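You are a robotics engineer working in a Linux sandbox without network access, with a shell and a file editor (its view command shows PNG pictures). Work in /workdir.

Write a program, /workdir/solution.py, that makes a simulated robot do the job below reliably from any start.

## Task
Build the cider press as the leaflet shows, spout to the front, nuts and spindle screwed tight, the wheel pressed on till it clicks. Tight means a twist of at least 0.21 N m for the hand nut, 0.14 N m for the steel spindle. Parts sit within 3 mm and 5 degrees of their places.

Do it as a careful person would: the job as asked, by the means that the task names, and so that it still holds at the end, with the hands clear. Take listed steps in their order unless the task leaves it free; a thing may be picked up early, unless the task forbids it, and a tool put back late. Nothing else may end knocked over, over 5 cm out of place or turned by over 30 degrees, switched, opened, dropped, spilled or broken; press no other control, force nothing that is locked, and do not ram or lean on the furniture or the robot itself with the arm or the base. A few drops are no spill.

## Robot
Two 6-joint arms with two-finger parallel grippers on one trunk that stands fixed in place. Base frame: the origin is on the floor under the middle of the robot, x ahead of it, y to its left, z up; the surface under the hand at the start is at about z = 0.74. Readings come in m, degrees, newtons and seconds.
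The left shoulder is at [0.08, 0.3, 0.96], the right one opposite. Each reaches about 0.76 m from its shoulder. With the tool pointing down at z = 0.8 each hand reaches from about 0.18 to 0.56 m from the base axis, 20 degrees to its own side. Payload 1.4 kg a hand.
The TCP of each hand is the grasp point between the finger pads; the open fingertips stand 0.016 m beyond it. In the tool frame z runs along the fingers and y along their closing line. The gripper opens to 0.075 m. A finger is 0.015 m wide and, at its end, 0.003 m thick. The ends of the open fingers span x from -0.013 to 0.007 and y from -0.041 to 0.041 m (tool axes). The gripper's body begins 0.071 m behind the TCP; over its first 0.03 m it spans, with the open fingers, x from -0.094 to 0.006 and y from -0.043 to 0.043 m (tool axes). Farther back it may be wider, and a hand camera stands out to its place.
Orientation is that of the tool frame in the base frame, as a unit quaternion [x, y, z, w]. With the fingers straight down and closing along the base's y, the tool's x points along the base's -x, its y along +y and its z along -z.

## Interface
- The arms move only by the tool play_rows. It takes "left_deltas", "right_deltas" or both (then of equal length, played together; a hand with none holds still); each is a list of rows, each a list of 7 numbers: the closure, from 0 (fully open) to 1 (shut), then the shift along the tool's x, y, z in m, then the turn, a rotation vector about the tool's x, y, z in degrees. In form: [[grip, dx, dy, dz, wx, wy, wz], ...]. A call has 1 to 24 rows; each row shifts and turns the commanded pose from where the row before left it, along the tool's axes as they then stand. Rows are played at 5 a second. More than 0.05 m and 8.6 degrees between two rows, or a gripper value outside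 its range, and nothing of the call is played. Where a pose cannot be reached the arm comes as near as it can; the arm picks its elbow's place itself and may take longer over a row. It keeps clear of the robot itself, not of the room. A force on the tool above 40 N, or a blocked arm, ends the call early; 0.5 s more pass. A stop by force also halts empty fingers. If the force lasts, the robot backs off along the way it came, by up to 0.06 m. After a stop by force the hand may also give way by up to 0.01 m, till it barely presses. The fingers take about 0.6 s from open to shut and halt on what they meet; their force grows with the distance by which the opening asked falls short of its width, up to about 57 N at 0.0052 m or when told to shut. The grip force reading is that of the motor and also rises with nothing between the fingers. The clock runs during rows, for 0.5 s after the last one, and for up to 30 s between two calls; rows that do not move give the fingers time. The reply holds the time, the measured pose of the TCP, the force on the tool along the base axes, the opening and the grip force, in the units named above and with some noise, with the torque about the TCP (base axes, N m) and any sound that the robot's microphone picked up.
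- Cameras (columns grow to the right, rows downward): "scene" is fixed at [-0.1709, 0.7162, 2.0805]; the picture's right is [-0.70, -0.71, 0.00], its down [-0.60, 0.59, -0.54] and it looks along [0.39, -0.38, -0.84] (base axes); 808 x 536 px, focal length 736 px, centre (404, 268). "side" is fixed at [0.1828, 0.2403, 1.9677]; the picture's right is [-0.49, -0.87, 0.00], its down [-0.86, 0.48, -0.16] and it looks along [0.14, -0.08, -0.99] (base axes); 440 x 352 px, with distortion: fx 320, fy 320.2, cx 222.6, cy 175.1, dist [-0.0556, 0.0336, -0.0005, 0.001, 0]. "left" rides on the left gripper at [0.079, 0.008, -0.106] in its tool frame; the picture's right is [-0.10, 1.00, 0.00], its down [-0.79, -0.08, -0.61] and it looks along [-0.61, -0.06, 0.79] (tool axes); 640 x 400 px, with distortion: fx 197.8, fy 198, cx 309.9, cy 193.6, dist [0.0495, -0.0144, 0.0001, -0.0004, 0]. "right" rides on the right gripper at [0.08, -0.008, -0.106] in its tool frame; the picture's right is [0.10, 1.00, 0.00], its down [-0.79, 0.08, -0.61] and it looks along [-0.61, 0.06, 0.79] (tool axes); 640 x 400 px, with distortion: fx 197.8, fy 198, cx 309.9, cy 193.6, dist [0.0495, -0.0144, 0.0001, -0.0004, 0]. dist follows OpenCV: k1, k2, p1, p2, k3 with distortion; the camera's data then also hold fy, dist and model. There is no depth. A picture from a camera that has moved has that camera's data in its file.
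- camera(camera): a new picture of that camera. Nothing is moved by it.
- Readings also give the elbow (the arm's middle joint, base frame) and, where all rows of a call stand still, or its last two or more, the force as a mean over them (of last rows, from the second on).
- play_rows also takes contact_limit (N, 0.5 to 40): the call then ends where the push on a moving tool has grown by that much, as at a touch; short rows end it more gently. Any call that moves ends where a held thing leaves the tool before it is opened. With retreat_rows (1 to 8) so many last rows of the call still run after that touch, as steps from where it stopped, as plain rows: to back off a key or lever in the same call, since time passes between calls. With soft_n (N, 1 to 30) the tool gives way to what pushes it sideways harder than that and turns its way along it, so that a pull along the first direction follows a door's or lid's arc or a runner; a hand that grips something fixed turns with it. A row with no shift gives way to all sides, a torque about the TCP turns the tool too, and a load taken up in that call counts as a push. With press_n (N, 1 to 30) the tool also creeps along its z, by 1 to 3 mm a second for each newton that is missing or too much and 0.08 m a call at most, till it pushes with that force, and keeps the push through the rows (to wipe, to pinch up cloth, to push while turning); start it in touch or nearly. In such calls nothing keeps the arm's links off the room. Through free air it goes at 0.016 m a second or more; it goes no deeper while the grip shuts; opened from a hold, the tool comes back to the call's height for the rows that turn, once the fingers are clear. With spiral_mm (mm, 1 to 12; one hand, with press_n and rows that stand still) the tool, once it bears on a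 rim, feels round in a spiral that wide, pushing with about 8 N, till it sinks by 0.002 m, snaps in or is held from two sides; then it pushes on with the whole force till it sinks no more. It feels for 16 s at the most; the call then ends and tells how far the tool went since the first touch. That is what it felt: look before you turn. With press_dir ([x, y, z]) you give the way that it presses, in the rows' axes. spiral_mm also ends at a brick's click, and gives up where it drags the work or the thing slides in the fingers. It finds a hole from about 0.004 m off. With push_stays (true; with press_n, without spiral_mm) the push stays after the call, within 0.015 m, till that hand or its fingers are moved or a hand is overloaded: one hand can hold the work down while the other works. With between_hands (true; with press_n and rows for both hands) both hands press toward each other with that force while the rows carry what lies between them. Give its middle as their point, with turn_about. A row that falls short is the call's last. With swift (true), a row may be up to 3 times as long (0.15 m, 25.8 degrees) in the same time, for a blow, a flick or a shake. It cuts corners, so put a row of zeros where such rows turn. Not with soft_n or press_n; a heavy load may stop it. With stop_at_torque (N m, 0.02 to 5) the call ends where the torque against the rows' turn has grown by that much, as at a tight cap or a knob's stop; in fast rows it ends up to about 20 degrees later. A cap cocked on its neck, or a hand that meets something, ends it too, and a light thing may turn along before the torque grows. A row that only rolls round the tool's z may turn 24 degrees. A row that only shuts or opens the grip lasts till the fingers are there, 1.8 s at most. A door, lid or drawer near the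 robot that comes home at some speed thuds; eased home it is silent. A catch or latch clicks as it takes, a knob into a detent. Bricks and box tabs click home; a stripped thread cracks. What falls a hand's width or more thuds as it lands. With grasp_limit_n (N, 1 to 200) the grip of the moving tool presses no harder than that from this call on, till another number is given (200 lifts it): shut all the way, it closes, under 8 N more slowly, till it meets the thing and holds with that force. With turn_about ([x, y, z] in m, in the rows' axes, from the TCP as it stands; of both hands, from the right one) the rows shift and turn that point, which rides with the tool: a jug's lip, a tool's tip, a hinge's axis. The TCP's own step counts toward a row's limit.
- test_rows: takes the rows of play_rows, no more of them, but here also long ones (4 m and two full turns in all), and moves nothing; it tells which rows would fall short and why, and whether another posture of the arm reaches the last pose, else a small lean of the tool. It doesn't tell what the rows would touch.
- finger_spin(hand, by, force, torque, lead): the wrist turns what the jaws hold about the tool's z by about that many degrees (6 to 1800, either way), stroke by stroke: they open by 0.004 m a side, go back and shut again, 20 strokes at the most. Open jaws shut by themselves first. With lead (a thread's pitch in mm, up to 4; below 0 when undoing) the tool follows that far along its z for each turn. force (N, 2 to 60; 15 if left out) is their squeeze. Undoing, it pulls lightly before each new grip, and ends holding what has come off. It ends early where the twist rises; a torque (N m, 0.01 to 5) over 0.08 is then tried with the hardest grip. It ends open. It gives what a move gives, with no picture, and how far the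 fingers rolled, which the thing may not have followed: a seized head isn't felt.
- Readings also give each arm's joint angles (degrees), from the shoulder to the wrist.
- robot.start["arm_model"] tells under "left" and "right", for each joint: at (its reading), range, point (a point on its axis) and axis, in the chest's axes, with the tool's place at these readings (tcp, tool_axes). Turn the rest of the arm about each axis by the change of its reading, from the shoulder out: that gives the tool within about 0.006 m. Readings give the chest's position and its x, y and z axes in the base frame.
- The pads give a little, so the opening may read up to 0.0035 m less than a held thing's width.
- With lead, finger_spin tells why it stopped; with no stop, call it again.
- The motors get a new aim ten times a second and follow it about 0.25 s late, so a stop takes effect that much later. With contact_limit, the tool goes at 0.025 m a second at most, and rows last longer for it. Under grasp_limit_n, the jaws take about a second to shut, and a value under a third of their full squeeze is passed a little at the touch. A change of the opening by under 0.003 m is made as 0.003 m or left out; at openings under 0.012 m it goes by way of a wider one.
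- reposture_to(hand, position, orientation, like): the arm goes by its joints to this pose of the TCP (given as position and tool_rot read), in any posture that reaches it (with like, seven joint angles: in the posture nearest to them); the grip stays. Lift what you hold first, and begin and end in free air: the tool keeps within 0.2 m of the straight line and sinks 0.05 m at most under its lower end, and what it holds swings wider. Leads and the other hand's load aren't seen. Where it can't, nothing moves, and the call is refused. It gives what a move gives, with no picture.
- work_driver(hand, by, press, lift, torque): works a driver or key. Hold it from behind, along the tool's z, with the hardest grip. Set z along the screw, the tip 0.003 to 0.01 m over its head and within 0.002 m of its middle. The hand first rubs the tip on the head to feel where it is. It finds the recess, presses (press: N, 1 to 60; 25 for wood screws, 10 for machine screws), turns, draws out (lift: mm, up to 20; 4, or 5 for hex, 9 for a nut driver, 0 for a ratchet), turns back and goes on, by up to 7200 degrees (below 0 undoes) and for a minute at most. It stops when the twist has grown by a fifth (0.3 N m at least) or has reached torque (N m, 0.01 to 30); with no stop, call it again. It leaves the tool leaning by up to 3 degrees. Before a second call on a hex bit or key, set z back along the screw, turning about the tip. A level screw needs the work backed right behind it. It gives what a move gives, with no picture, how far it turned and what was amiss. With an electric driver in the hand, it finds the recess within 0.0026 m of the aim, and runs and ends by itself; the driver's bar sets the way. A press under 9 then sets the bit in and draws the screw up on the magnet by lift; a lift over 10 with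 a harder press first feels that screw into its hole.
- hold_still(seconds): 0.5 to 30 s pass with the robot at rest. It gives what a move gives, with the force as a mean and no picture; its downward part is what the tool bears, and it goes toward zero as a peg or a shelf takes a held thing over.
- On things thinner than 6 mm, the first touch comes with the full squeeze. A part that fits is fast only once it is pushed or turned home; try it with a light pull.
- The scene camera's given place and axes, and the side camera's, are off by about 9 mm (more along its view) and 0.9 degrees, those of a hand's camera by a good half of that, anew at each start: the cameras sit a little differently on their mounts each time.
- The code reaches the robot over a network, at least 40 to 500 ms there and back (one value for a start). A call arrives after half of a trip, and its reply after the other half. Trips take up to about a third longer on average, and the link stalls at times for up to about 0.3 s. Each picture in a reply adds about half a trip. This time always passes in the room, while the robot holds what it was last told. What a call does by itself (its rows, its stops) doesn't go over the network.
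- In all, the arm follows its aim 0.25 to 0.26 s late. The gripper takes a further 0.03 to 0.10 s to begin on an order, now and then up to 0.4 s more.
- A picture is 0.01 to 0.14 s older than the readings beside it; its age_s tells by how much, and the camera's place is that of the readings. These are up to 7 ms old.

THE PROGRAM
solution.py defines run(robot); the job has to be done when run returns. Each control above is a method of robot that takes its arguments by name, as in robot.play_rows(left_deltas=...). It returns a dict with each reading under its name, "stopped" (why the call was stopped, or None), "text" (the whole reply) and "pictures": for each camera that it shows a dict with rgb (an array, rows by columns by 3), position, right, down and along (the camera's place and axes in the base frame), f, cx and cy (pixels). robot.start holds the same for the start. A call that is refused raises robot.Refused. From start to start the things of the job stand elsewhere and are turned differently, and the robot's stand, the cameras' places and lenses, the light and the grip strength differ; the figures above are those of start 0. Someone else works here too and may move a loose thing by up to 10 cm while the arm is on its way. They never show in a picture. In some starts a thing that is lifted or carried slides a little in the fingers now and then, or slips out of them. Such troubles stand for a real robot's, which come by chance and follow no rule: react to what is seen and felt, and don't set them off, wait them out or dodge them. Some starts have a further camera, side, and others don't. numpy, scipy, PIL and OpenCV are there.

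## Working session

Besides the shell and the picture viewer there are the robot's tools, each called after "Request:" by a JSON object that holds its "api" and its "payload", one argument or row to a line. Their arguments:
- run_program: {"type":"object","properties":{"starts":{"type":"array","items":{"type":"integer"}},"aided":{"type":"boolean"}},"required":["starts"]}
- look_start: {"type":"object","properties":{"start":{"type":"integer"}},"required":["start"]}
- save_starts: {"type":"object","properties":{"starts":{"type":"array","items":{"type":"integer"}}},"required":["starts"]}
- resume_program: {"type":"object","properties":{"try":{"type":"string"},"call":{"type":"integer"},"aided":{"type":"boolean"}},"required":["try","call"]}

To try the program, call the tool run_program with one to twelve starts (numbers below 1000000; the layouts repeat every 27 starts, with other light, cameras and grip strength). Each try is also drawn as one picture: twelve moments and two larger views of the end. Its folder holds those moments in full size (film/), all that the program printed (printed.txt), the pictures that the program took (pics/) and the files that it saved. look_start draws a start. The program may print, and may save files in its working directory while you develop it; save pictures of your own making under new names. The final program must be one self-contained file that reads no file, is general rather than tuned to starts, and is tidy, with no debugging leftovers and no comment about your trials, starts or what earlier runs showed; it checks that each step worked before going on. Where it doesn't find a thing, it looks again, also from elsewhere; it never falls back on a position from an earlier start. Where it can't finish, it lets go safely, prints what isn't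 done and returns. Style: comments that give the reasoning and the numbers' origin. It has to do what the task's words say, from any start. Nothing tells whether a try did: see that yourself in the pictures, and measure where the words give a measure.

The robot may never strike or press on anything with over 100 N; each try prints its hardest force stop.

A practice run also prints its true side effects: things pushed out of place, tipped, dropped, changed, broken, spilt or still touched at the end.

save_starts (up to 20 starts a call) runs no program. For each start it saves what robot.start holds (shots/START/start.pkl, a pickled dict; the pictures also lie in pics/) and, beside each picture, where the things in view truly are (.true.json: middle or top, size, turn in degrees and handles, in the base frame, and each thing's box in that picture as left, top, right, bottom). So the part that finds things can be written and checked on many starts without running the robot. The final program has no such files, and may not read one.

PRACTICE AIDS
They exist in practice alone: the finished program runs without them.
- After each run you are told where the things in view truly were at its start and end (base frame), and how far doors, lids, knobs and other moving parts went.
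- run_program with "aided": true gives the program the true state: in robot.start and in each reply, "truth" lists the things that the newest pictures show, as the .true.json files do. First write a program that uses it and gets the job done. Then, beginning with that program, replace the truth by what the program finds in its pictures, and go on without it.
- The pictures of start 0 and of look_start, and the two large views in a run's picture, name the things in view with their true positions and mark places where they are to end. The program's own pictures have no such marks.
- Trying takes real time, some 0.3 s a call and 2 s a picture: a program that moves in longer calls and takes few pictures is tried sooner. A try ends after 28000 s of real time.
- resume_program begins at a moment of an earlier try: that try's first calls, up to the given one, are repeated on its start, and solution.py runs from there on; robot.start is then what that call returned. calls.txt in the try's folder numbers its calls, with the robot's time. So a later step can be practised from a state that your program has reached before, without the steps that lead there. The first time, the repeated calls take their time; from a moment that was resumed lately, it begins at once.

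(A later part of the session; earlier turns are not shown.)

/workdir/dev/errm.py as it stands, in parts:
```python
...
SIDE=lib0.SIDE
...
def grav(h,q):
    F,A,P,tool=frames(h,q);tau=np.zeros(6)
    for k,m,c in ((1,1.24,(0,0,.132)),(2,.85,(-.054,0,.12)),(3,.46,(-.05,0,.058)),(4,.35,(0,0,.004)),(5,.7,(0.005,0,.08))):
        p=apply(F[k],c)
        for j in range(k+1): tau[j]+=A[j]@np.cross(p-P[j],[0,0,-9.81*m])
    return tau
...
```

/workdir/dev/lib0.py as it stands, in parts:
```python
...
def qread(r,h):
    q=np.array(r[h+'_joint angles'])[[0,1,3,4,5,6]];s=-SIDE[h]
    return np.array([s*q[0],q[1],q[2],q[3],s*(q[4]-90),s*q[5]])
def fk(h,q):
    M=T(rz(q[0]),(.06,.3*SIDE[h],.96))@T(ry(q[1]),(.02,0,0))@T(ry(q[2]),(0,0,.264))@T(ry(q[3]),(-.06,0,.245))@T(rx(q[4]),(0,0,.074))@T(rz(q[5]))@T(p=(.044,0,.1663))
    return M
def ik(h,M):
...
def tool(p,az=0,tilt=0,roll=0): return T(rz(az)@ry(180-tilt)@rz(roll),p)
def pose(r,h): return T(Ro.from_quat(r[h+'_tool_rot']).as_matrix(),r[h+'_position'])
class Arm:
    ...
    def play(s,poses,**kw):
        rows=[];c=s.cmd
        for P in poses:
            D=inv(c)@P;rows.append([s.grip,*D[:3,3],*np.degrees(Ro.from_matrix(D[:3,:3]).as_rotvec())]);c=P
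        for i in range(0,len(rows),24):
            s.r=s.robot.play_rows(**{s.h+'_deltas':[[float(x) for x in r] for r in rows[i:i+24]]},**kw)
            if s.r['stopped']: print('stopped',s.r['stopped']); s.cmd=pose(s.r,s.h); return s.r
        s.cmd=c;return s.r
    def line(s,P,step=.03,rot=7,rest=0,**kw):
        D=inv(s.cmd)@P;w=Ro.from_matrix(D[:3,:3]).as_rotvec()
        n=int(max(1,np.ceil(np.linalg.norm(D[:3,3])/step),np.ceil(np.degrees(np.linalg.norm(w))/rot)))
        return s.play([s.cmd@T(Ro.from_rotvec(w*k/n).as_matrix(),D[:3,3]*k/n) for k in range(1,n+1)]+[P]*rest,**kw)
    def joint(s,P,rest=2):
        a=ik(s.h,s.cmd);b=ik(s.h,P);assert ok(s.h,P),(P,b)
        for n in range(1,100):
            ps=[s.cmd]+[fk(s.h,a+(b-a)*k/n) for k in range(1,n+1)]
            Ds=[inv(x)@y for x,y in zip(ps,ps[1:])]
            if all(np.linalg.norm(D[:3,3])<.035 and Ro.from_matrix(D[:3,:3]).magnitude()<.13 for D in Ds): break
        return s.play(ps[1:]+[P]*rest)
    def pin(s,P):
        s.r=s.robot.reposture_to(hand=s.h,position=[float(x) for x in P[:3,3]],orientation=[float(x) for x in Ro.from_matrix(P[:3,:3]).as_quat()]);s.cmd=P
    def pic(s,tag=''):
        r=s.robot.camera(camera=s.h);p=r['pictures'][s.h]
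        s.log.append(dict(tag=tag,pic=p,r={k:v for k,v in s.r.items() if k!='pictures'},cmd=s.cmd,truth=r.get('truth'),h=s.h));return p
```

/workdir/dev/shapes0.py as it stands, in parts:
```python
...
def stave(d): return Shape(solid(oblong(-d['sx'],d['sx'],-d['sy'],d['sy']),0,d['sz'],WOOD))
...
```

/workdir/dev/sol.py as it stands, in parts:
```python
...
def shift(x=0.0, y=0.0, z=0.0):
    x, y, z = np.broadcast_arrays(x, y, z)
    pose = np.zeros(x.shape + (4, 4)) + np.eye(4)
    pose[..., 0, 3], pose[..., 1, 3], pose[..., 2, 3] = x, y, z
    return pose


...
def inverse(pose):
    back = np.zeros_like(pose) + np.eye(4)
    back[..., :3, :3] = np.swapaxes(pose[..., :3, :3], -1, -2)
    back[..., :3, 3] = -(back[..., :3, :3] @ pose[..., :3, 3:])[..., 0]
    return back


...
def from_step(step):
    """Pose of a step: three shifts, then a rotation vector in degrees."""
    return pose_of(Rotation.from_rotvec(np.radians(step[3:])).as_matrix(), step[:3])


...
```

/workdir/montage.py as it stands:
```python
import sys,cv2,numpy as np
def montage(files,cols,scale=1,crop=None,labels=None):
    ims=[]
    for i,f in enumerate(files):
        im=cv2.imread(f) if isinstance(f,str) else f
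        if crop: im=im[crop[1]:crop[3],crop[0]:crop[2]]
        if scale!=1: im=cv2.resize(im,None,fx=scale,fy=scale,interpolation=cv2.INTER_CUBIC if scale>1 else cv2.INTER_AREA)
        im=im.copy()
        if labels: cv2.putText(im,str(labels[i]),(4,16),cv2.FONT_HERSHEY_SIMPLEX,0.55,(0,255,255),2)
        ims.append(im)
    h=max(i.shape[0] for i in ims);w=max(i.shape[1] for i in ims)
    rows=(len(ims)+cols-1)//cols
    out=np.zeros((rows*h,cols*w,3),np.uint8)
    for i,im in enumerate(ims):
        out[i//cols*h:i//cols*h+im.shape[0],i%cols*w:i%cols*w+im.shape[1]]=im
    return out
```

View /workdir/tmp/a.png

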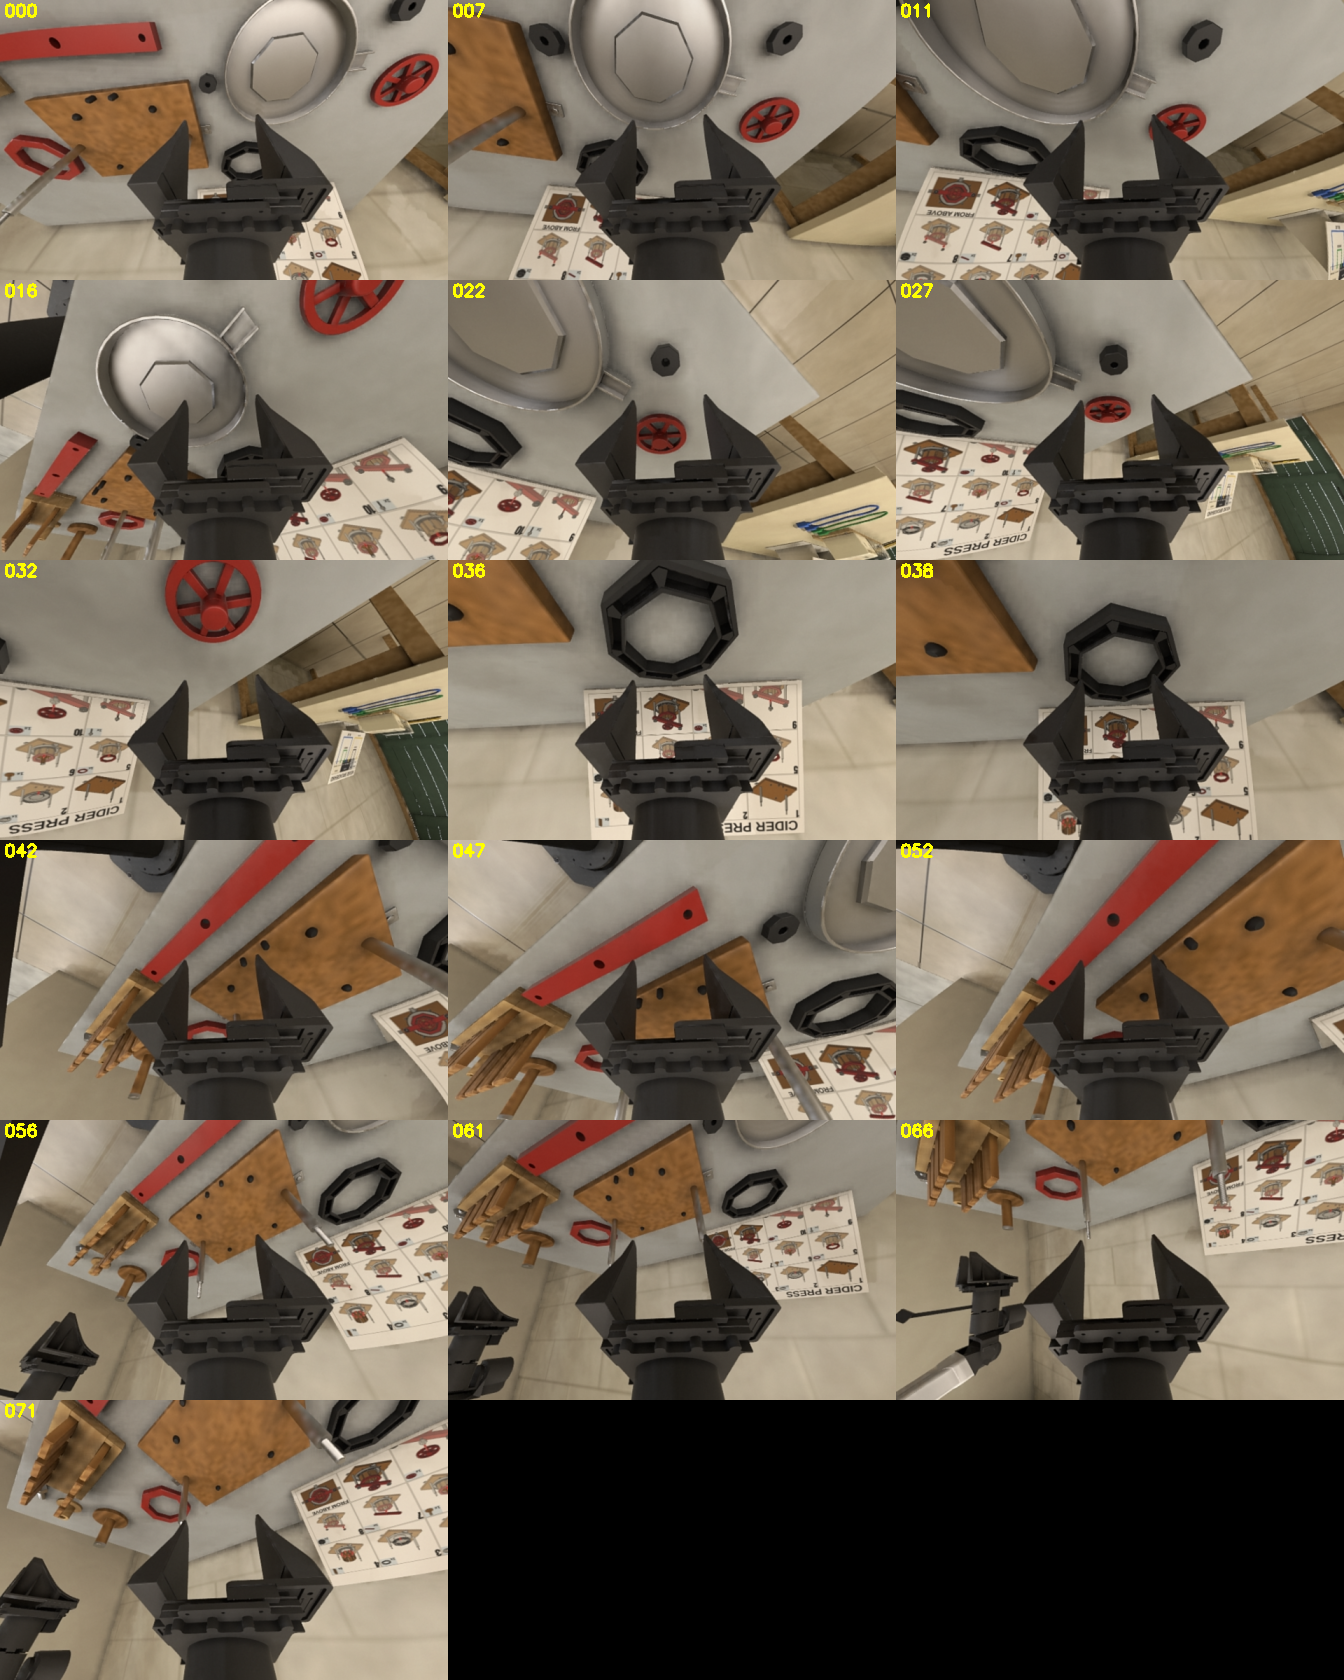

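```bash
cd /workdir; python -c "
import cv2,glob,numpy as np
for f in sorted(glob.glob('runs/006_start0/pics/*.png')): print(f[-16:],end=' ')
from montage import montage
f=sorted(glob.glob('runs/006_start0/pics/*_left.png'))[1:]+sorted(glob.glob('runs/006_start0/pics/*_right.png'))[1:]
cv2.imwrite('tmp/a.png',montage(f,6,0.35,None,[x.split('/')[-1][:5] for x in f]))
"
```

```text
ics/000_left.png cs/000_right.png cs/000_scene.png ics/000_side.png ics/007_left.png ics/011_left.png ics/016_left.png ics/022_left.png ics/027_left.png ics/032_left.png ics/036_left.png ics/038_left.png ics/042_left.png ics/047_left.png ics/052_left.png ics/056_left.png ics/061_left.png ics/066_left.png ics/071_left.png cs/077_right.png cs/082_right.png cs/086_right.png cs/091_right.png cs/096_right.png cs/101_right.png cs/107_right.png cs/112_right.png cs/116_right.png ics/118_left.png cs/120_right.png ics/123_left.png cs/125_right.png ics/127_left.png 
```

View /workdir/tmp/a.png

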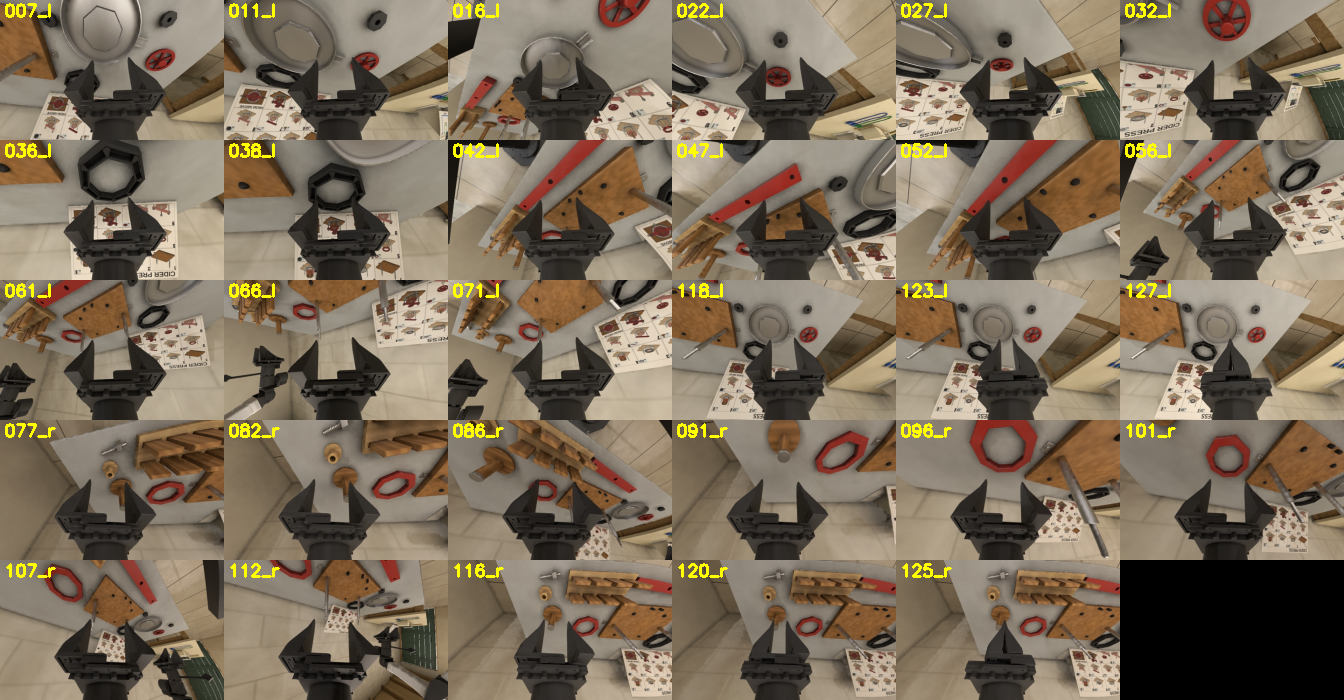

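```bash
cd /workdir; python -c "
import cv2,numpy as np
im=cv2.imread('shots/0/pics/000_scene.png')
src=np.float32([[38,207],[220,94],[290,205],[127,326]]);dst=np.float32([[0,0],[1000,0],[1000,720],[0,720]])
H=cv2.getPerspectiveTransform(src,dst)
cv2.imwrite('tmp/a.png',cv2.warpPerspective(im,H,(1000,720),flags=cv2.INTER_CUBIC))
im=cv2.imread('runs/006_start0/pics/082_right.png')
cv2.imwrite('tmp/b.png',cv2.resize(im[0:200,150:550],None,fx=2.5,fy=2.5,interpolation=cv2.INTER_CUBIC))
"
```

```text
(no output)
```

View /workdir/tmp/a.png

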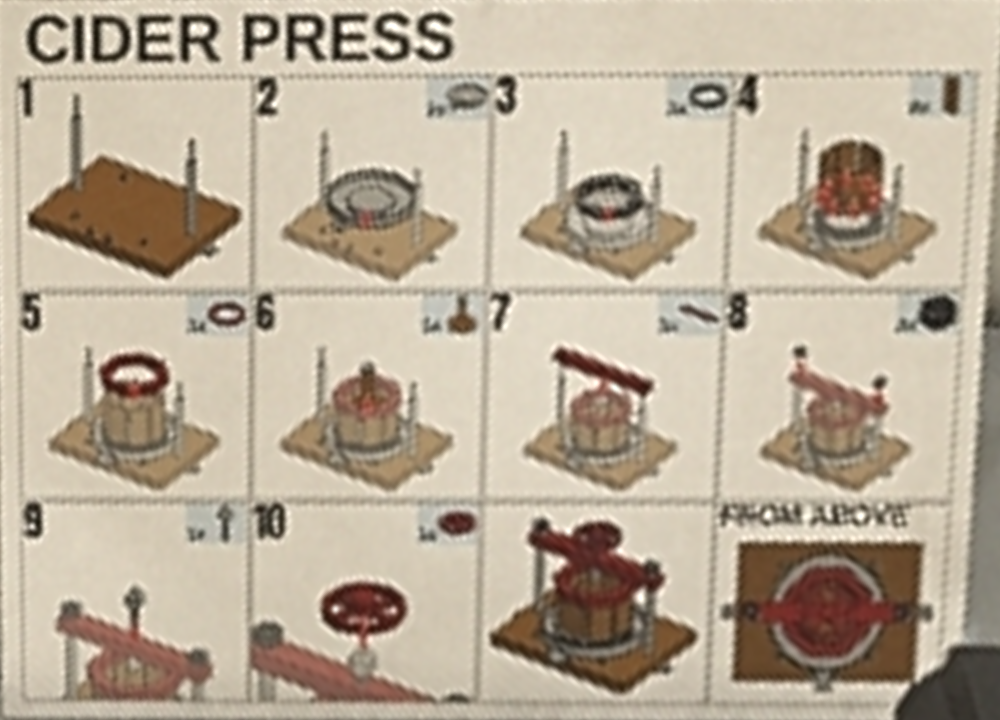

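View /workdir/tmp/b.png

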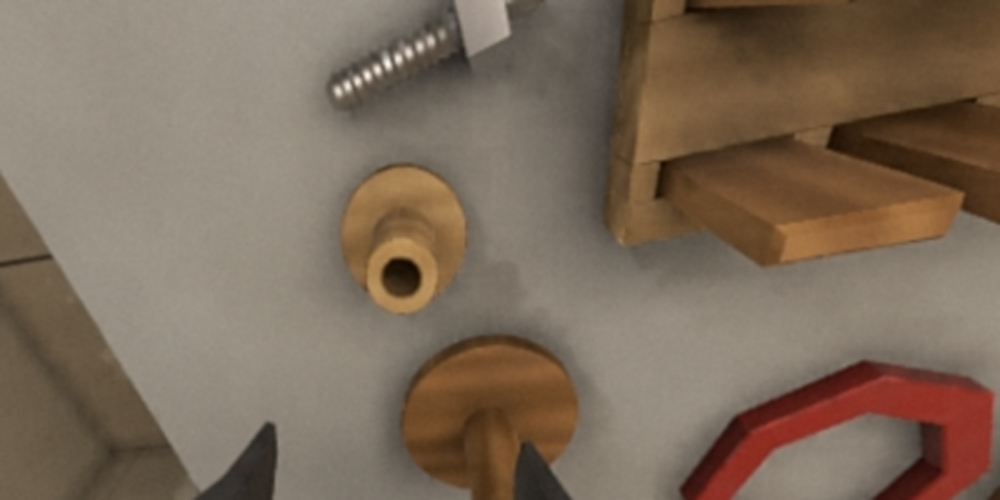

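```bash
cd /workdir; cat > dev/layouts.py <<'E'
import json,glob,numpy as np
def layout(n):
    T={}
    for f in sorted(glob.glob(f'/workdir/shots/{n}/pics/*.true.json')):
        for t in json.load(open(f))['things']:
            T[(t['name'],tuple(t['centre']))]=t
    L={}
    for (k,_),t in T.items(): L.setdefault(k,[]).append(t)
    return L
if __name__=='__main__':
  d=lambda p:'%3.0f/%3.0f'%(100*np.hypot(p[0]-.06,p[1]-.3),100*np.hypot(p[0]-.06,p[1]+.3))
  print('n  base xy       base    pan     ring    beam    yaw  hoop    ram     spind   stave(far from L, far from R) yaw nuts')
  for n in range(27):
    L=layout(n);p=np.array(L['juice pan'][0]['centre'][:2])-[0,.0165];b=p+[.105,-.305]
    g=lambda k:d(L[k][0]['centre']) if k in L else '   -   '
    S=np.array([t['centre'] for t in L['oak stave']])
    print('%2d %.3f %.3f'%(n,*b),d(b),d(p),g('slotted ring'),g('cross beam'),'%4.0f'%L['cross beam'][0]['yaw'],g('top hoop'),g('wooden ram'),g('steel spindle'),'%3.0f %3.0f %4.0f'%(100*np.hypot(S[:,0]-.06,S[:,1]-.3).max(),100*np.hypot(S[:,0]-.06,S[:,1]+.3).max(),L['oak stave'][0]['yaw']),len(S),[d(t['centre']) for t in L.get('hand nut',[])],L['juice pan'][0]['yaw'])
E
python dev/layouts.py
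```

```text
n  base xy       base    pan     ring    beam    yaw  hoop    ram     spind   stave(far from L, far from R) yaw nuts
 0 0.495 0.100  48/ 59  35/ 78  56/ 86  33/ 46  -94  66/ 50  77/ 40  71/ 25  64  35  -90 8 [' 37/ 89', ' 33/ 67'] -180.0
 1 0.495 0.150  46/ 63  36/ 82  56/ 89  26/ 52  -88  70/ 58  86/ 54  82/ 39  60  37  -94 8 [' 39/ 94', ' 28/ 68'] -180.0
 2 0.597 0.099  57/ 67  44/ 83  64/ 92  42/ 53  -87  77/ 61  84/ 50  75/ 34  69  43  -92 8 [' 48/ 96', ' 34/ 66'] 180.0
 3 0.495 0.050  50/ 56  33/ 73  54/ 81  36/ 43  -96  69/ 51  90/ 53  79/ 38  70  37  -91 8 [' 32/ 84', ' 29/ 59'] -180.0
 4 0.595 0.050  59/ 64  43/ 78  66/ 97  45/ 50  -89  78/ 57  94/ 58  90/ 48  78  42  -86 8 [' 39/ 86', ' 36/ 62'] -180.0
 5 0.595 0.001  61/ 61  43/ 74  66/ 95  47/ 45  109  83/ 58  95/ 57  93/ 47  79  41  -93 8 [' 37/ 80', ' 40/ 60'] -180.0
 6 0.595 0.100  57/ 67  44/ 83  63/ 93  42/ 53  -96  84/ 72  84/ 54  64/ 49  69  42  -89 8 [' 44/ 93', ' 33/ 66'] -180.0
 7 0.545 0.150  51/ 66  41/ 85  61/ 95  35/ 55  -81  70/ 58  81/ 57  85/ 48  61  45 -103 8 [' 43/ 95', ' 30/ 70'] -180.0
 8 0.645 0.050  64/ 68  48/ 81  70/ 95  47/ 50   88  87/ 70  97/ 63  82/ 57  80  47  -77 8 [' 45/ 90', ' 41/ 65'] -180.0
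 9 0.545 0.100  52/ 63  39/ 80  62/ 93  35/ 51  -92  86/ 69  88/ 56  79/ 39  72  45  -93 8 [' 39/ 91', ' 30/ 66'] -180.0
10 0.641 -0.005  66/ 65  48/ 77  68/ 90  54/ 48   78  87/ 65 100/ 67  97/ 50  83  45  -87 8 [' 46/ 89', ' 44/ 59'] -179.0
11 0.545 0.001  57/ 57  38/ 71  58/ 82  46/ 41 -107  87/ 67  97/ 64  79/ 29  79  42  -98 8 [' 33/ 79', ' 32/ 56'] -180.0
12 0.595 0.100  57/ 67  44/ 83  64/ 92  41/ 52  -99  83/ 74  88/ 56  74/ 35  72  49  -90 8 [' 49/ 97', ' 38/ 68'] -180.0
13 0.595 0.201  54/ 73  48/ 91  72/113  39/ 58  -98  73/ 67  81/ 51  68/ 50  64  47  -89 8 [' 47/ 99', ' 33/ 72'] -180.0
14 0.645 0.050  64/ 68  48/ 81  68/ 94  51/ 51   71  79/ 60  96/ 64  75/ 36  79  47  -90 8 [' 46/ 91', ' 45/ 67'] -180.0
15 0.495 0.050  50/ 56  33/ 73  53/ 85  39/ 42  -94  78/ 61  87/ 55  55/ 43  73  35  -95 8 [' 32/ 82', ' 29/ 58'] -180.0
16 0.595 0.050  59/ 64  43/ 78  64/ 88  47/ 46  -71  82/ 64  97/ 62  75/ 30  77  43  -90 8 [' 39/ 85', ' 39/ 62'] -180.0
17 0.495 0.100  48/ 59  35/ 78  56/ 90  36/ 47  -87  70/ 55  84/ 57  81/ 37  65  35  -85 8 [' 39/ 91', ' 26/ 63'] -180.0
18 0.595 0.150  56/ 70  46/ 87  64/ 97  41/ 58  -95  81/ 64  88/ 55  85/ 44  64  47  -93 8 [' 48/ 97', ' 33/ 70'] -180.0
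19 0.495 0.050  50/ 56  33/ 73  54/ 83  38/ 41  103  79/ 66  88/ 49  86/ 35  72  34  -79 8 [' 33/ 84', ' 31/ 59'] -180.0
20 0.545 0.050  55/ 60  38/ 76  58/ 90  40/ 45  -85  76/ 54  88/ 53  84/ 44  72  39  -99 8 [' 46/ 93', ' 31/ 59'] -180.0
21 0.595 0.100  57/ 67  44/ 83  64/ 94  44/ 53  -85  72/ 58  89/ 58  91/ 51  70  44  -84 8 [' 43/ 91', ' 34/ 65'] -180.0
22 0.595 0.100  57/ 67  44/ 83  61/ 88  42/ 53  -84  80/ 69 100/ 69  81/ 37  69  45  -98 8 [' 40/ 89', ' 36/ 67'] -180.0
23 0.595 0.001  61/ 61  43/ 74  63/ 85  45/ 45  -92  86/ 65  99/ 63  96/ 48  79  41  -97 8 [' 39/ 82', ' 38/ 60'] -180.0
24 0.495 0.150  46/ 63  36/ 82  55/ 92  31/ 49  -96  71/ 67  88/ 61  55/ 44  61  36  -85 8 [' 48/ 99', ' 26/ 68'] -180.0
25 0.595 0.201  54/ 73  48/ 91  68/100  36/ 59  -94  74/ 66  85/ 61  74/ 38  65  50  -97 8 [' 51/103', ' 35/ 75'] -180.0
26 0.495 0.100  48/ 59  35/ 78  57/ 95  34/ 48   86  71/ 54  87/ 51  70/ 23  64  36  -92 8 [' 42/ 93', ' 23/ 61'] -180.0
```

```bash
cd /workdir; cat dev/t4.py; cat dev/t7.py; cat runs/006_start0/pics/007_left.json; python - <<'E'
import pickle,numpy as np
np.set_printoptions(precision=3,suppress=True,linewidth=200)
L,R,st=pickle.load(open('runs/006_start0/log.pkl','rb'))
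print(L[3]['r']['text']);print({k:v for k,v in L[3]['pic'].items() if k!='rgb'})
print(L[3]['r']['left_position'],L[3]['r']['left_tool_rot'])
print(len(st),type(st[0]),st[0] if len(str(st[0]))<1500 else str(st[0])[:1500])
E
```

```text
from errm import *
from t1 import fitcam,L,R,L0,R0
views,objs,D1=pickle.load(open('ba1.pkl','rb'));D.update(D1);D['rz2']=.204
def design(v):
    q,J,y,tau,lag,cam=rows(v);Rm=cam[:3,:3];r=cam[:3,3]-[.06,.3*SIDE[v['h']],.92]
    return np.hstack([np.eye(6),J,np.block([[Rm.T,Rm.T@np.radians(np.cross(np.eye(3)[:2],r)).T*1e3],[np.zeros((3,3)),Rm.T[:,:2]]]),(J*tau)[:,1:]*.1,J*np.clip(lag,-1,1)*.1]),y
cal={}
for h in SIDE:
    X,Y=zip(*[design(v) for v in views if v['h']==h and v['q']>.8]);W=np.array([1,1,1,5,5,5.])
    X=(np.array(X)*W[:,None]).reshape(-1,X[0].shape[1]);cal[h]=np.linalg.solve(X.T@X+.01*np.eye(X.shape[1]),X.T@(np.array(Y)*W).ravel())
def calview(x):
    v=mkview(x);v['cam']=v['pic'].read@from_step(design(v)[0]@cal[v['h']]*([1e-3]*3+[1]*3));v['pic'].centre-=.5;v['bias']=-.3;v['hold']=100;return v
if __name__=='__main__':
    more=[calview(x) for x in L0[:6]+R0[:2]]
    t={t['name']:t for t in L0[0]['truth']};print([[t['centre'] for t in x['truth'] if t['name']=='juice pan'] for x in L0[:8]])
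    st=[obj(stave,x,y,-90,z=.748,lean=1,s=.001,sy=1) for x in (.299,.349) for y in (-.105,-.159,-.213,-.267)]
    sp=shift(.298,-.366,.751)@turn_z(-77)@turn_y(82)@shift(0,0,-.0395)
    objs+=[obj(pan,.39,.422,-90),obj(wheel,.44,.59,0,.02,30),obj(ram,.461,-.354,0),obj(rack,.324,-.186,-90,.01,5),obj(holder,.35,-.37,0,.02),dict(f=spindle,pose=sp,prior=sp,sig=[.01]*3+[20]*3)]+st
    def show(v,c,s=1.6):
        sc=[(o['f'](D),o['pose']) for o in objs];return draw(v['pic'],v['cam'],sc,range(6,len(sc)),s,c)
    cv2.imwrite('../tmp/a.png',montage([show(more[i],(100,0,560,220)) for i in (0,2,5,6,7)]+[show(views[53],(0,0,460,220))],2))
    pickle.dump((views+more,objs,D),open('ba2.pkl','wb'))
from t4 import *
def truetool(h,r,cmd):
    x=cal[h];q=lib0.qread(r,h);tau=grav(h,q);q=q+x[6:12]+np.r_[0,x[17:22]*tau[1:]*.1]+x[22:28]*np.clip(lib0.ik(h,cmd)-q,-1,1)*.1
    S=shift(.06,.3*SIDE[h],.92);return S@from_step(np.r_[x[12:15]*1e-3,x[15:17],0])@inverse(S)@frames(h,q)[3]
ims=[]
def lines(pic,cam,tool,w,s,c):
    im=cv2.resize(np.clip(pic.rgb[...,::-1]**.6*190,0,255).astype(np.uint8),None,fx=s,fy=s,interpolation=cv2.INTER_CUBIC)
    def L_(P,col):
        uv=(pic.pixels(apply(inverse(cam)@tool,np.array(P)*1e-3))+.5)*s-.5;cv2.polylines(im,[np.int32(uv*8)],False,col,1,cv2.LINE_AA,3)
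    for k in (1,-1):
        y=k*w*500
        L_([(x,y,z) for x,z in [(5,-58),(5,-20),(4,16),(-2,16),(-13,-4),(-35,-35),(-55,-50),(-88,-58),(-88,-70),(5,-70),(5,-58)]],(0,255,0))
        L_([(4,y+k*2,16),(5,y+k*10,-20),(5,y+k*24,-55),(5,y+k*24,-70),(-88,y+k*24,-70)],(0,255,255))
    L_([(-94,43,-71),(6,43,-71),(6,-43,-71),(-94,-43,-71),(-94,43,-71)],(255,0,255))
    L_([(-44,0,-71),(-44,0,-166)],(255,255,0));L_([(-44+30*np.cos(a),30*np.sin(a),-120) for a in np.linspace(0,6.3,20)],(255,255,0))
    L_([(-44,0,-110),(79,8,-106)],(255,0,0))
    return im[int(c[1]*s):int(c[3]*s),int(c[0]*s):int(c[2]*s)]
for i in (22,23,25,27):
    x=R[i];v=calview(x);o=x['other'];ims.append(lines(v['pic'],v['cam'],truetool('left',o,lib0.pose(o,'left')),o['left_width'],3,(190,15,420,215)))
for x in (L[0],R0[9]):
    v=calview(x);ims.append(lines(v['pic'],v['cam'],truetool(x['h'],x['r'],x['cmd']),v['w'],2.2,(165,150,480,330)))
cv2.imwrite('../tmp/a.png',montage(ims,2))
{"position": [0.3456, 0.4159, 0.9445], "right": [-0.2441, 0.9698, 0.0008], "down": [0.7589, 0.1906, 0.6227], "along": [0.6037, 0.1526, -0.7825], "f": 197.8, "cx": 309.9, "cy": 193.6, "fy": 198.0, "dist": [0.0495, -0.0144, 0.0001, -0.0004, 0], "model": "radial", "age_s": 0.025}t: 24.4
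left_position: [0.3554, 0.5763, 0.7949]
left_tool_rot: [-0.358, 0.934, 0.005, 0.005]
left_force: [0.5, 0.2, 0.5]
left_mean force: [-0.21, 0.12, 0.53]
left_torque: [0.0, 0.05, -0.04]
left_width: 0.075
left_finger_force: 0.0
left_joint angles: [-42.9, 47.6, 0.0, 80.0, 51.7, 90.2, -0.9]
left_elbow: [0.218, 0.446, 1.1379]
right_position: [0.3611, -0.3311, 0.9591]
right_tool_rot: [0.005, 1.0, -0.007, 0.004]
right_force: [-0.2, -0.1, -0.4]
right_mean force: [-0.45, -0.07, -0.25]
right_torque: [-0.02, 0.0, -0.03]
right_width: 0.075
right_finger_force: 0.0
right_joint angles: [-4.9, 15.9, 0.0, 91.0, 72.5, 90.8, -4.3]
right_elbow: [0.1521, -0.3082, 1.2139]
left joints allow a turn about the tool's z of: [120.0, -120.0]
chest position: [-0.0001, -0.0001, 0.96]
chest axes: [[1.0, 0.0, 0.0], [0.0, 1.0, 0.0], [0.0, 0.0, 1.0]]
{'position': array([0.29 , 0.528, 0.9  ]), 'right': array([-0.595,  0.804,  0.005]), 'down': array([0.632, 0.464, 0.621]), 'along': array([ 0.497,  0.373, -0.784]), 'f': 197.8, 'cx': 309.9, 'cy': 193.6, 'fy': 198.0, 'dist': array([ 0.05 , -0.014,  0.   , -0.   ,  0.   ]), 'model': 'radial', 'age_s': 0.026}
[0.3554, 0.5763, 0.7949] [-0.358, 0.934, 0.005, 0.005]
125 <class 'tuple'> (array([[-0.77 , -0.342,  0.539,  0.501],
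       [-0.28 ,  0.94 ,  0.196,  0.45 ],
       [-0.574,  0.   , -0.819,  0.92 ],
       [ 0.   ,  0.   ,  0.   ,  1.   ]]), [0.4986, 0.4502, 0.9104], array([18.8, 23.6, 95.5, 27.7, -0.3, -0.3]), [1.9, 0.3, -0.4], 136.5)
```

```bash
cd /workdir/dev; python -c "
from t4 import *
pickle.dump(cal,open('cal0.pkl','wb'));print(cal['left'])"
cat > /workdir/solution.py <<'E'
import sys,time; sys.path.insert(0,'/workdir/dev')
from lib0 import *
import errm
from sol import *
cal=pickle.load(open('/workdir/dev/cal0.pkl','rb'))
def nominal(h,P):
    x=cal[h];S=shift(.06,.3*SIDE[h],.92);P=inverse(S@from_step(np.r_[x[12:15]*1e-3,x[15:17],0])@inverse(S))@P
    q=ik(h,P);tau=errm.grav(h,q);return fk(h,q-x[6:12]-np.r_[0,x[17:22]*tau[1:]*.1])
def run(robot):
    h='left';A=Arm(robot,h);log=[]
    def note(tag):
        r=A.r;q=qread(r,h);log.append((tag,A.cmd.copy(),{k:v for k,v in r.items() if k!='pictures'}))
        c=ik(h,A.cmd)
        print(tag,'t',r['t'],'p',r[h+'_position'],'lag',None if c is None else (c-q).round(1),'F',r.get(h+'_mean force',r[h+'_force']),'M',r[h+'_torque'],'w',r[h+'_width'],r[h+'_finger_force'],r['stopped'])
    A.pin(T(p=(-.02,0,.09))@A.cmd)
    print(robot.test_rows(left_deltas=[[0,0,0,.01,0,0,0],[0,0,0,.9,0,0,0]])['text'])
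    A.grip=1
    up=nominal(h,tool((.47,.11,.86),-22,30));A.joint(nominal(h,tool((.42,.13,.99),-22,30)));A.joint(up,3);note('up')
    P=nominal(h,tool((.47,.11,.78),-22,30));A.line(P,rest=3);note('near')
    for k in range(1,14):
        A.line(T(p=(0,0,-.008*k))@P,rest=3);note('press%d'%(8*k))
        if A.r['stopped'] or abs(A.r[h+'_force'][2])>27: break
    A.line(P,rest=3);note('back');A.line(up,rest=3);note('up')
    A.pin(up);note('pin')
    # contact stop, then see where the command is
    rows=[[1,*(up[:3,:3].T@[0,0,-.006]),0,0,0]]*22
    A.r=robot.play_rows(left_deltas=[[float(x) for x in r] for r in rows],contact_limit=5);A.cmd=pose(A.r,h);note('contact');print(A.r['text'])
    A.play([A.cmd]*4);note('still')
    A.line(T(p=(0,0,.06))@A.cmd,rest=3);note('rise')
    A.pin(up);A.line(P,rest=3)
    d=[float(x) for x in P[:3,:3].T@[0,0,-1]]
    for n in (8,20):
        t=time.time();A.r=robot.play_rows(left_deltas=[[1,0,0,0,0,0,0]]*12,press_n=n,press_dir=d);A.cmd=pose(A.r,h);note('press_n');print(time.time()-t,[l for l in A.r['text'].split('\n') if not l.startswith(('left_','right_','chest'))])
        A.play([A.cmd]*4);note('still')
    A.line(T(p=(0,0,.06))@A.cmd,rest=3);note('rise')
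    A.pin(up);A.grip=0
    G=nominal(h,tool((.495,.2224,.88),-15,55)@T(p=(0,0,-.004)))
    A.joint(nominal(h,tool((.38,.2,.95),-15,45)));A.joint(G@T(p=(0,0,-.06)));A.line(G,rest=3);note('atrod');A.pic()
    A.grip=1;A.play([G]*6);note('gripped');A.pic()
    q0=qread(A.r,h)
    for j in range(6):
        for d in (3,-3,0) if j<3 else (6,-6,0):
            A.line(fk(h,q0+d*np.eye(6)[j]),rest=3);note('j%d %d'%(j,d))
    A.grip=0;A.play([A.cmd]*4);A.line(G@T(p=(0,0,-.06)))
    pickle.dump((log,A.log),open('log.pkl','wb'))
E
```

```text
[-0.77  3.97 -8.33 -0.18 -1.01  0.7  -0.14  0.35  0.04  0.33 -0.57 -0.43  1.53 -2.25 -4.46  0.01 -1.    0.4  -0.08  2.22  1.16  0.45 -4.94 -0.85 -0.39 -0.57 -1.5  -0.58]
```

Request:
{"api": "run_program", "payload": {
  "starts": [0],
  "aided": true
}}

```text
start 0: the program ran to its end; ended at 83 s after 52 calls; force stops 0; side effects: none; picture: runs/008_start0/film.png
truly, at the start (base frame, m): juice pan middle [0.39, 0.422, 0.752], turned -180.0 degrees; slotted ring middle [0.616, 0.355, 0.75], turned 120.0 degrees; oak stave middle [0.299, -0.105, 0.798], turned -90.0 degrees; oak stave middle [0.299, -0.159, 0.798], turned -90.0 degrees; oak stave middle [0.299, -0.213, 0.798], turned -90.0 degrees; oak stave middle [0.299, -0.267, 0.798], turned -90.0 degrees; oak stave middle [0.349, -0.105, 0.798], turned -90.0 degrees; oak stave middle [0.349, -0.159, 0.798], turned -90.0 degrees; oak stave middle [0.349, -0.213, 0.798], turned -90.0 degrees; oak stave middle [0.349, -0.267, 0.798], turned -90.0 degrees; top hoop middle [0.537, -0.157, 0.749], turned 26.0 degrees; wooden ram middle [0.461, -0.354, 0.798], turned 89.0 degrees; cross beam middle [0.311, 0.08, 0.751], turned -94.0 degrees; hand nut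 middle [0.329, 0.549, 0.749], turned -113.0 degrees; hand nut middle [0.392, 0.281, 0.749], turned -89.0 degrees; steel spindle middle [0.298, -0.366, 0.751], turned -77.0 degrees
truly, at the end (base frame, m): juice pan middle [0.39, 0.422, 0.752], turned -180.0 degrees; slotted ring middle [0.616, 0.355, 0.75], turned 120.0 degrees; oak stave middle [0.299, -0.105, 0.798], turned -90.0 degrees; oak stave middle [0.299, -0.159, 0.798], turned -90.0 degrees; oak stave middle [0.299, -0.213, 0.798], turned -90.0 degrees; oak stave middle [0.299, -0.267, 0.798], turned -90.0 degrees; oak stave middle [0.349, -0.105, 0.798], turned -90.0 degrees; oak stave middle [0.349, -0.159, 0.798], turned -90.0 degrees; oak stave middle [0.349, -0.213, 0.798], turned -90.0 degrees; oak stave middle [0.349, -0.267, 0.798], turned -90.0 degrees; top hoop middle [0.537, -0.157, 0.749], turned 26.0 degrees; wooden ram middle [0.461, -0.354, 0.798], turned 89.0 degrees; cross beam middle [0.311, 0.08, 0.751], turned -94.0 degrees; hand nut middle [0.329, 0.549, 0.749], turned -113.0 degrees; hand nut middle [0.392, 0.281, 0.749], turned -89.0 degrees; steel spindle middle [0.298, -0.366, 0.751], turned -77.0 degrees
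, 0.06] w 0.0157 57.0 None
j0 3 t 54.3 p [0.4832, 0.2285, 0.8804] lag [ 2.3  0.1  0.  -0.1 -0.4 -0. ] F [-1.8, -6.87, 0.06] M [0.94, -0.2, 0.62] w 0.0157 57.0 None
j0 -3 t 55.9 p [0.4824, 0.2215, 0.8805] lag [-2.4  0.1 -0.1  0.   0.8  0.4] F [-1.92, 7.4, 3.7] M [-0.79, 0.28, -0.44] w 0.0157 56.9 None
j0 0 t 57.4 p [0.4831, 0.2255, 0.8803] lag [ 0.2  0.1  0.  -0.1  0.8  0.3] F [-3.44, 0.73, 1.4] M [-0.04, -0.21, 0.22] w 0.0157 57.1 None
j1 3 t 58.8 p [0.4829, 0.2259, 0.8792] lag [ 0.1  2.9 -0.1 -0.   0.8  0.4] F [-6.89, 1.43, 8.61] M [-0.02, 0.01, 0.06] w 0.0157 56.7 None
j1 -3 t 60.5 p [0.4828, 0.2251, 0.8816] lag [ 0.2 -2.7  0.  -0.2  0.8  0.4] F [2.64, -1.59, -5.74] M [0.03, -0.32, 0.24] w 0.0157 57.1 None
j1 0 t 61.9 p [0.4828, 0.2256, 0.8805] lag [ 0.1  0.1  0.  -0.1  0.8  0.4] F [3.78, -1.03, -0.3] M [-0.08, 0.18, 0.07] w 0.0157 57.0 None
j2 3 t 63.3 p [0.4822, 0.2258, 0.8798] lag [0.  0.2 1.8 1.9 0.5 0.5] F [2.02, 0.63, 4.94] M [-0.06, 0.52, -0.08] w 0.0157 56.8 None
j2 -3 t 65.0 p [0.4833, 0.2249, 0.8809] lag [ 0.1 -0.  -2.4 -1.1  0.6  0.5] F [-2.93, -0.94, -5.16] M [0.07, -0.58, 0.15] w 0.0157 57.0 None
j2 0 t 66.4 p [0.4828, 0.2253, 0.8805] lag [ 0.1 -0.   0.5 -1.1  0.6  0.5] F [1.71, -0.07, 1.1] M [-0.02, 0.49, 0.04] w 0.0157 57.4 None
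j3 6 t 67.9 p [0.4821, 0.2247, 0.8801] lag [0.1 0.1 0.5 4.7 0.6 0.5] F [2.34, -0.99, -0.12] M [-0.07, -0.41, 0.19] w 0.0157 56.4 None
j3 -6 t 69.5 p [0.4835, 0.2246, 0.8811] lag [ 0.1 -0.   0.3 -6.4  0.6  0.5] F [-0.99, 0.74, 1.34] M [-0.05, 0.57, -0.04] w 0.0157 56.3 None
j3 0 t 71.0 p [0.483, 0.2252, 0.8805] lag [ 0.  -0.   0.3 -0.6  0.6  0.5] F [-1.36, 0.21, 1.35] M [-0.02, 0.04, 0.09] w 0.0157 56.9 None
j4 6 t 72.4 p [0.4829, 0.2249, 0.8806] lag [ 0.   0.1  0.2 -0.6  6.2  0.5] F [-0.55, -1.1, 1.04] M [0.68, -0.1, 0.83] w 0.0157 57.0 None
j4 -6 t 74.0 p [0.4831, 0.2269, 0.8804] lag [ 0.   0.1  0.2 -0.6 -5.   0.5] F [0.22, -0.28, 1.93] M [-0.51, 0.27, -0.45] w 0.0157 56.9 None
j4 0 t 75.5 p [0.4826, 0.2251, 0.8807] lag [ 0.   0.1  0.2 -0.5  0.5  0.5] F [0.95, -0.61, 1.62] M [0.05, 0.23, 0.1] w 0.0157 56.3 None
j5 6 t 76.9 p [0.4827, 0.2252, 0.8807] lag [ 0.1  0.1  0.2 -0.5  0.6  6.2] F [0.86, -1.38, 0.97] M [-0.5, 0.37, 0.68] w 0.0157 56.8 None
j5 -6 t 78.6 p [0.4828, 0.2244, 0.8805] lag [ 0.1  0.1  0.2 -0.5  0.6 -5.1] F [0.88, 0.5, 0.33] M [0.57, -0.1, -0.42] w 0.0157 57.1 None
j5 0 t 80.0 p [0.4829, 0.2246, 0.8804] lag [ 0.1  0.1  0.2 -0.5  0.5  0.5] F [0.15, -0.1, 0.02] M [0.02, 0.09, 0.11] w 0.0157 56.7 None
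```

```bash
cd /workdir; head -c 7000 runs/008_start0/printed.txt | cut -c1-260 | grep -v '^j[0-9]'
```

```text
left hand would fall short: row 2 (row 2: joint 2 at its end (1 is at the shoulder); short by 0.307 m and 0.0 degrees; no clear posture reaches the last pose from here)
up t 5.6 p [0.4697, 0.1071, 0.8719] lag [ 0.3  0.8  0.7 -1.2 -0.6 -0.4] F [0.04, -0.35, 0.45] M [0.01, 0.03, -0.03] w 0.0 40.7 None
near t 7.4 p [0.4706, 0.1063, 0.7927] lag [ 0.3  1.1  0.7 -1.4 -0.5 -0.4] F [-0.11, 0.0, 0.77] M [-0.02, 0.06, -0.04] w 0.0 40.6 None
press8 t 8.9 p [0.4728, 0.1051, 0.7866] lag [ 0.3  1.1  1.  -1.3 -0.5 -0.4] F [0.18, -0.18, 0.77] M [0.01, 0.01, -0.01] w 0.0 41.2 None
press16 t 10.3 p [0.4724, 0.1057, 0.7798] lag [ 0.3  1.3  0.9 -1.5 -0.5 -0.3] F [-0.87, 0.17, 3.58] M [-0.02, 0.05, -0.02] w 0.0 41.2 None
press24 t 11.8 p [0.4724, 0.1058, 0.7793] lag [ 0.2  2.4  1.1 -2.9 -0.5 -0.3] F [-3.42, 1.15, 7.75] M [0.03, 0.09, -0.05] w 0.0 41.1 None
press32 t 13.2 p [0.4727, 0.1056, 0.7785] lag [ 0.2  3.6  1.2 -4.1 -0.5 -0.3] F [-5.89, 2.13, 12.62] M [0.08, 0.07, -0.02] w 0.0 40.9 None
press40 t 14.6 p [0.4726, 0.1054, 0.778] lag [ 0.3  4.8  1.3 -5.5 -0.5 -0.3] F [-7.99, 3.53, 17.71] M [0.08, 0.1, -0.04] w 0.0 41.2 None
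press48 t 16.1 p [0.4725, 0.1054, 0.7772] lag [ 0.3  6.   1.4 -6.7 -0.5 -0.3] F [-10.98, 5.03, 22.98] M [0.06, 0.19, 0.0] w 0.0 41.5 None
press56 t 17.5 p [0.4725, 0.1054, 0.7768] lag [ 0.3  7.2  1.4 -7.9 -0.5 -0.3] F [-14.03, 6.37, 29.21] M [0.09, 0.21, -0.01] w 0.0 40.6 None
back t 19.2 p [0.4727, 0.1056, 0.7804] lag [ 0.2 -0.8  0.3  1.2 -0.5 -0.3] F [-0.56, -0.7, 1.43] M [-0.01, -0.01, 0.01] w 0.0 41.8 None
up t 21.0 p [0.4668, 0.1091, 0.853] lag [ 0.2 -1.1 -0.6  0.7 -0.6 -0.4] F [-0.09, -0.24, -1.05] M [-0.01, 0.0, -0.02] w 0.0 41.8 None
pin t 21.9 p [0.4667, 0.1093, 0.853] lag [ 0.2 -1.1 -0.5  0.6 -0.6 -0.4] F [0.2, -0.7, -0.8] M [-0.04, -0.04, -0.03] w 0.0 41.5 None
contact t 26.9 p [0.4731, 0.1049, 0.7803] lag [ 0.1 -0.1  0.  -0.1  0.1 -0.1] F [-1.9, 0.2, 4.7] M [0.02, -0.02, 0.01] w 0.0 41.2 stopped in row 18 (left hand): the force on the tool changed by as much as was asked; the commanded pose now lies on the row's lin
t: 26.9
left_position: [0.4731, 0.1049, 0.7803]
left_tool_rot: [0.193, 0.944, -0.064, 0.26]
left_force: [-1.9, 0.2, 4.7]
left_torque: [0.02, -0.02, 0.01]
left_width: 0.0
left_finger_force: 41.2
left_joint angles: [25.1, 36.8, 0.0, 107.2, 5.1, 89.9, 1.9]
left_elbow: [0.221, 0.225, 1.1719]
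right_position: [0.3946, -0.3005, 0.8828]
right_tool_rot: [-0.01, 1.0, -0.008, -0.004]
right_force: [0.1, -0.1, 0.2]
right_torque: [-0.01, -0.01, -0.03]
right_width: 0.075
right_finger_force: 0.1
right_joint angles: [0.4, 26.8, 0.0, 93.7, 59.9, 90.9, -0.6]
right_elbow: [0.199, -0.299, 1.196]
left joints allow a turn about the tool's z of: [120.0, -120.0]
chest position: [-0.0003, -0.0001, 0.9599]
chest axes: [[1.0, 0.0, 0.0001], [0.0, 1.0, 0.0], [-0.0001, 0.0, 1.0]]
stopped in row 18 (left hand): the force on the tool changed by as much as was asked; the commanded pose now lies on the row's line, as far along as the tool got
still t 28.3 p [0.473, 0.1049, 0.7803] lag [ 0.1  0.   0.  -0.1  0.1 -0.1] F [-1.37, 0.38, 2.44] M [-0.02, -0.04, -0.02] w 0.0 41.4 None
rise t 30.2 p [0.4681, 0.1073, 0.8272] lag [ 0.1 -1.2 -1.   0.9  0.1 -0.1] F [-0.47, 0.13, -0.57] M [-0.02, -0.06, -0.03] w 0.0 41.3 None
press_n t 35.9 p [0.4733, 0.1057, 0.7788] lag [ 0.   0.   0.1 -0.2 -0.  -0.1] F [-1.73, 0.74, 5.29] M [0.05, 0.13, -0.03] w 0.0 40.7 None
2.2716734409332275 ['t: 35.9', "left joints allow a turn about the tool's z of: [120.0, -120.0]"]
still t 37.4 p [0.4733, 0.1057, 0.7788] lag [ 0.   0.   0.1 -0.2 -0.  -0.1] F [-4.66, 1.5, 11.6] M [0.06, 0.08, -0.01] w 0.0 41.3 None
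press_n t 40.4 p [0.4732, 0.1057, 0.7777] lag [ 0.  -0.   0.1 -0.1 -0.  -0.1] F [-7.99, 3.38, 18.19] M [0.09, 0.16, -0.03] w 0.0 41.4 None
2.1250486373901367 ['t: 40.4', "left joints allow a turn about the tool's z of: [120.0, -120.0]"]
still t 41.9 p [0.4732, 0.1057, 0.7777] lag [ 0.  -0.   0.1 -0.1 -0.  -0.1] F [-10.16, 4.07, 22.57] M [0.12, 0.13, -0.02] w 0.0 41.3 None
rise t 43.5 p [0.4625, 0.1108, 0.782] lag [ 0.  -6.2 -3.7  7.1 -0.  -0.1] F [0.16, -0.27, -0.78] M [0.0, 0.02, -0.02] w 0.0 41.3 None
atrod t 50.2 p [0.4836, 0.2283, 0.8805] lag [-0.4  0.8 -1.2 -1.1 -0.   0. ] F [-1.46, 0.34, 0.27] M [0.0, 0.03, 0.04] w 0.075 0.0 None
gripped t 52.6 p [0.483, 0.2246, 0.8805] lag [ 0.   0.7 -1.1 -1.2 -0.5  0.1] F [-3.6, 0.56, 0.03] M [-0.07, -0.29, 0.06] w 0.0157 57.0 None
```

```bash
cat > /workdir/solution.py <<'E'
import sys,time; sys.path.insert(0,'/workdir/dev')
from lib0 import *
def run(robot):
    h='left';A=Arm(robot,h)
    A.pin(T(p=(-.02,0,.09))@A.cmd)
    P=tool((.50,.08,.88),-27,40);q0=ik(h,P)
    A.joint(tool((.42,.1,.99),-22,30));A.joint(fk(h,q0-4));A.joint(P,4);A.pic('start')
    q=q0.copy()
    for j,step,n in ((0,.15,9),(4,.3,8),(3,.5,7),(2,.4,7),(1,.5,7)):
        for k in range(n):
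            q[j]-=step;A.play([fk(h,q)]*3);A.pic('j%d'%j)
    pickle.dump(A.log,open('log.pkl','wb'))
E
```

```text
(no output)
```

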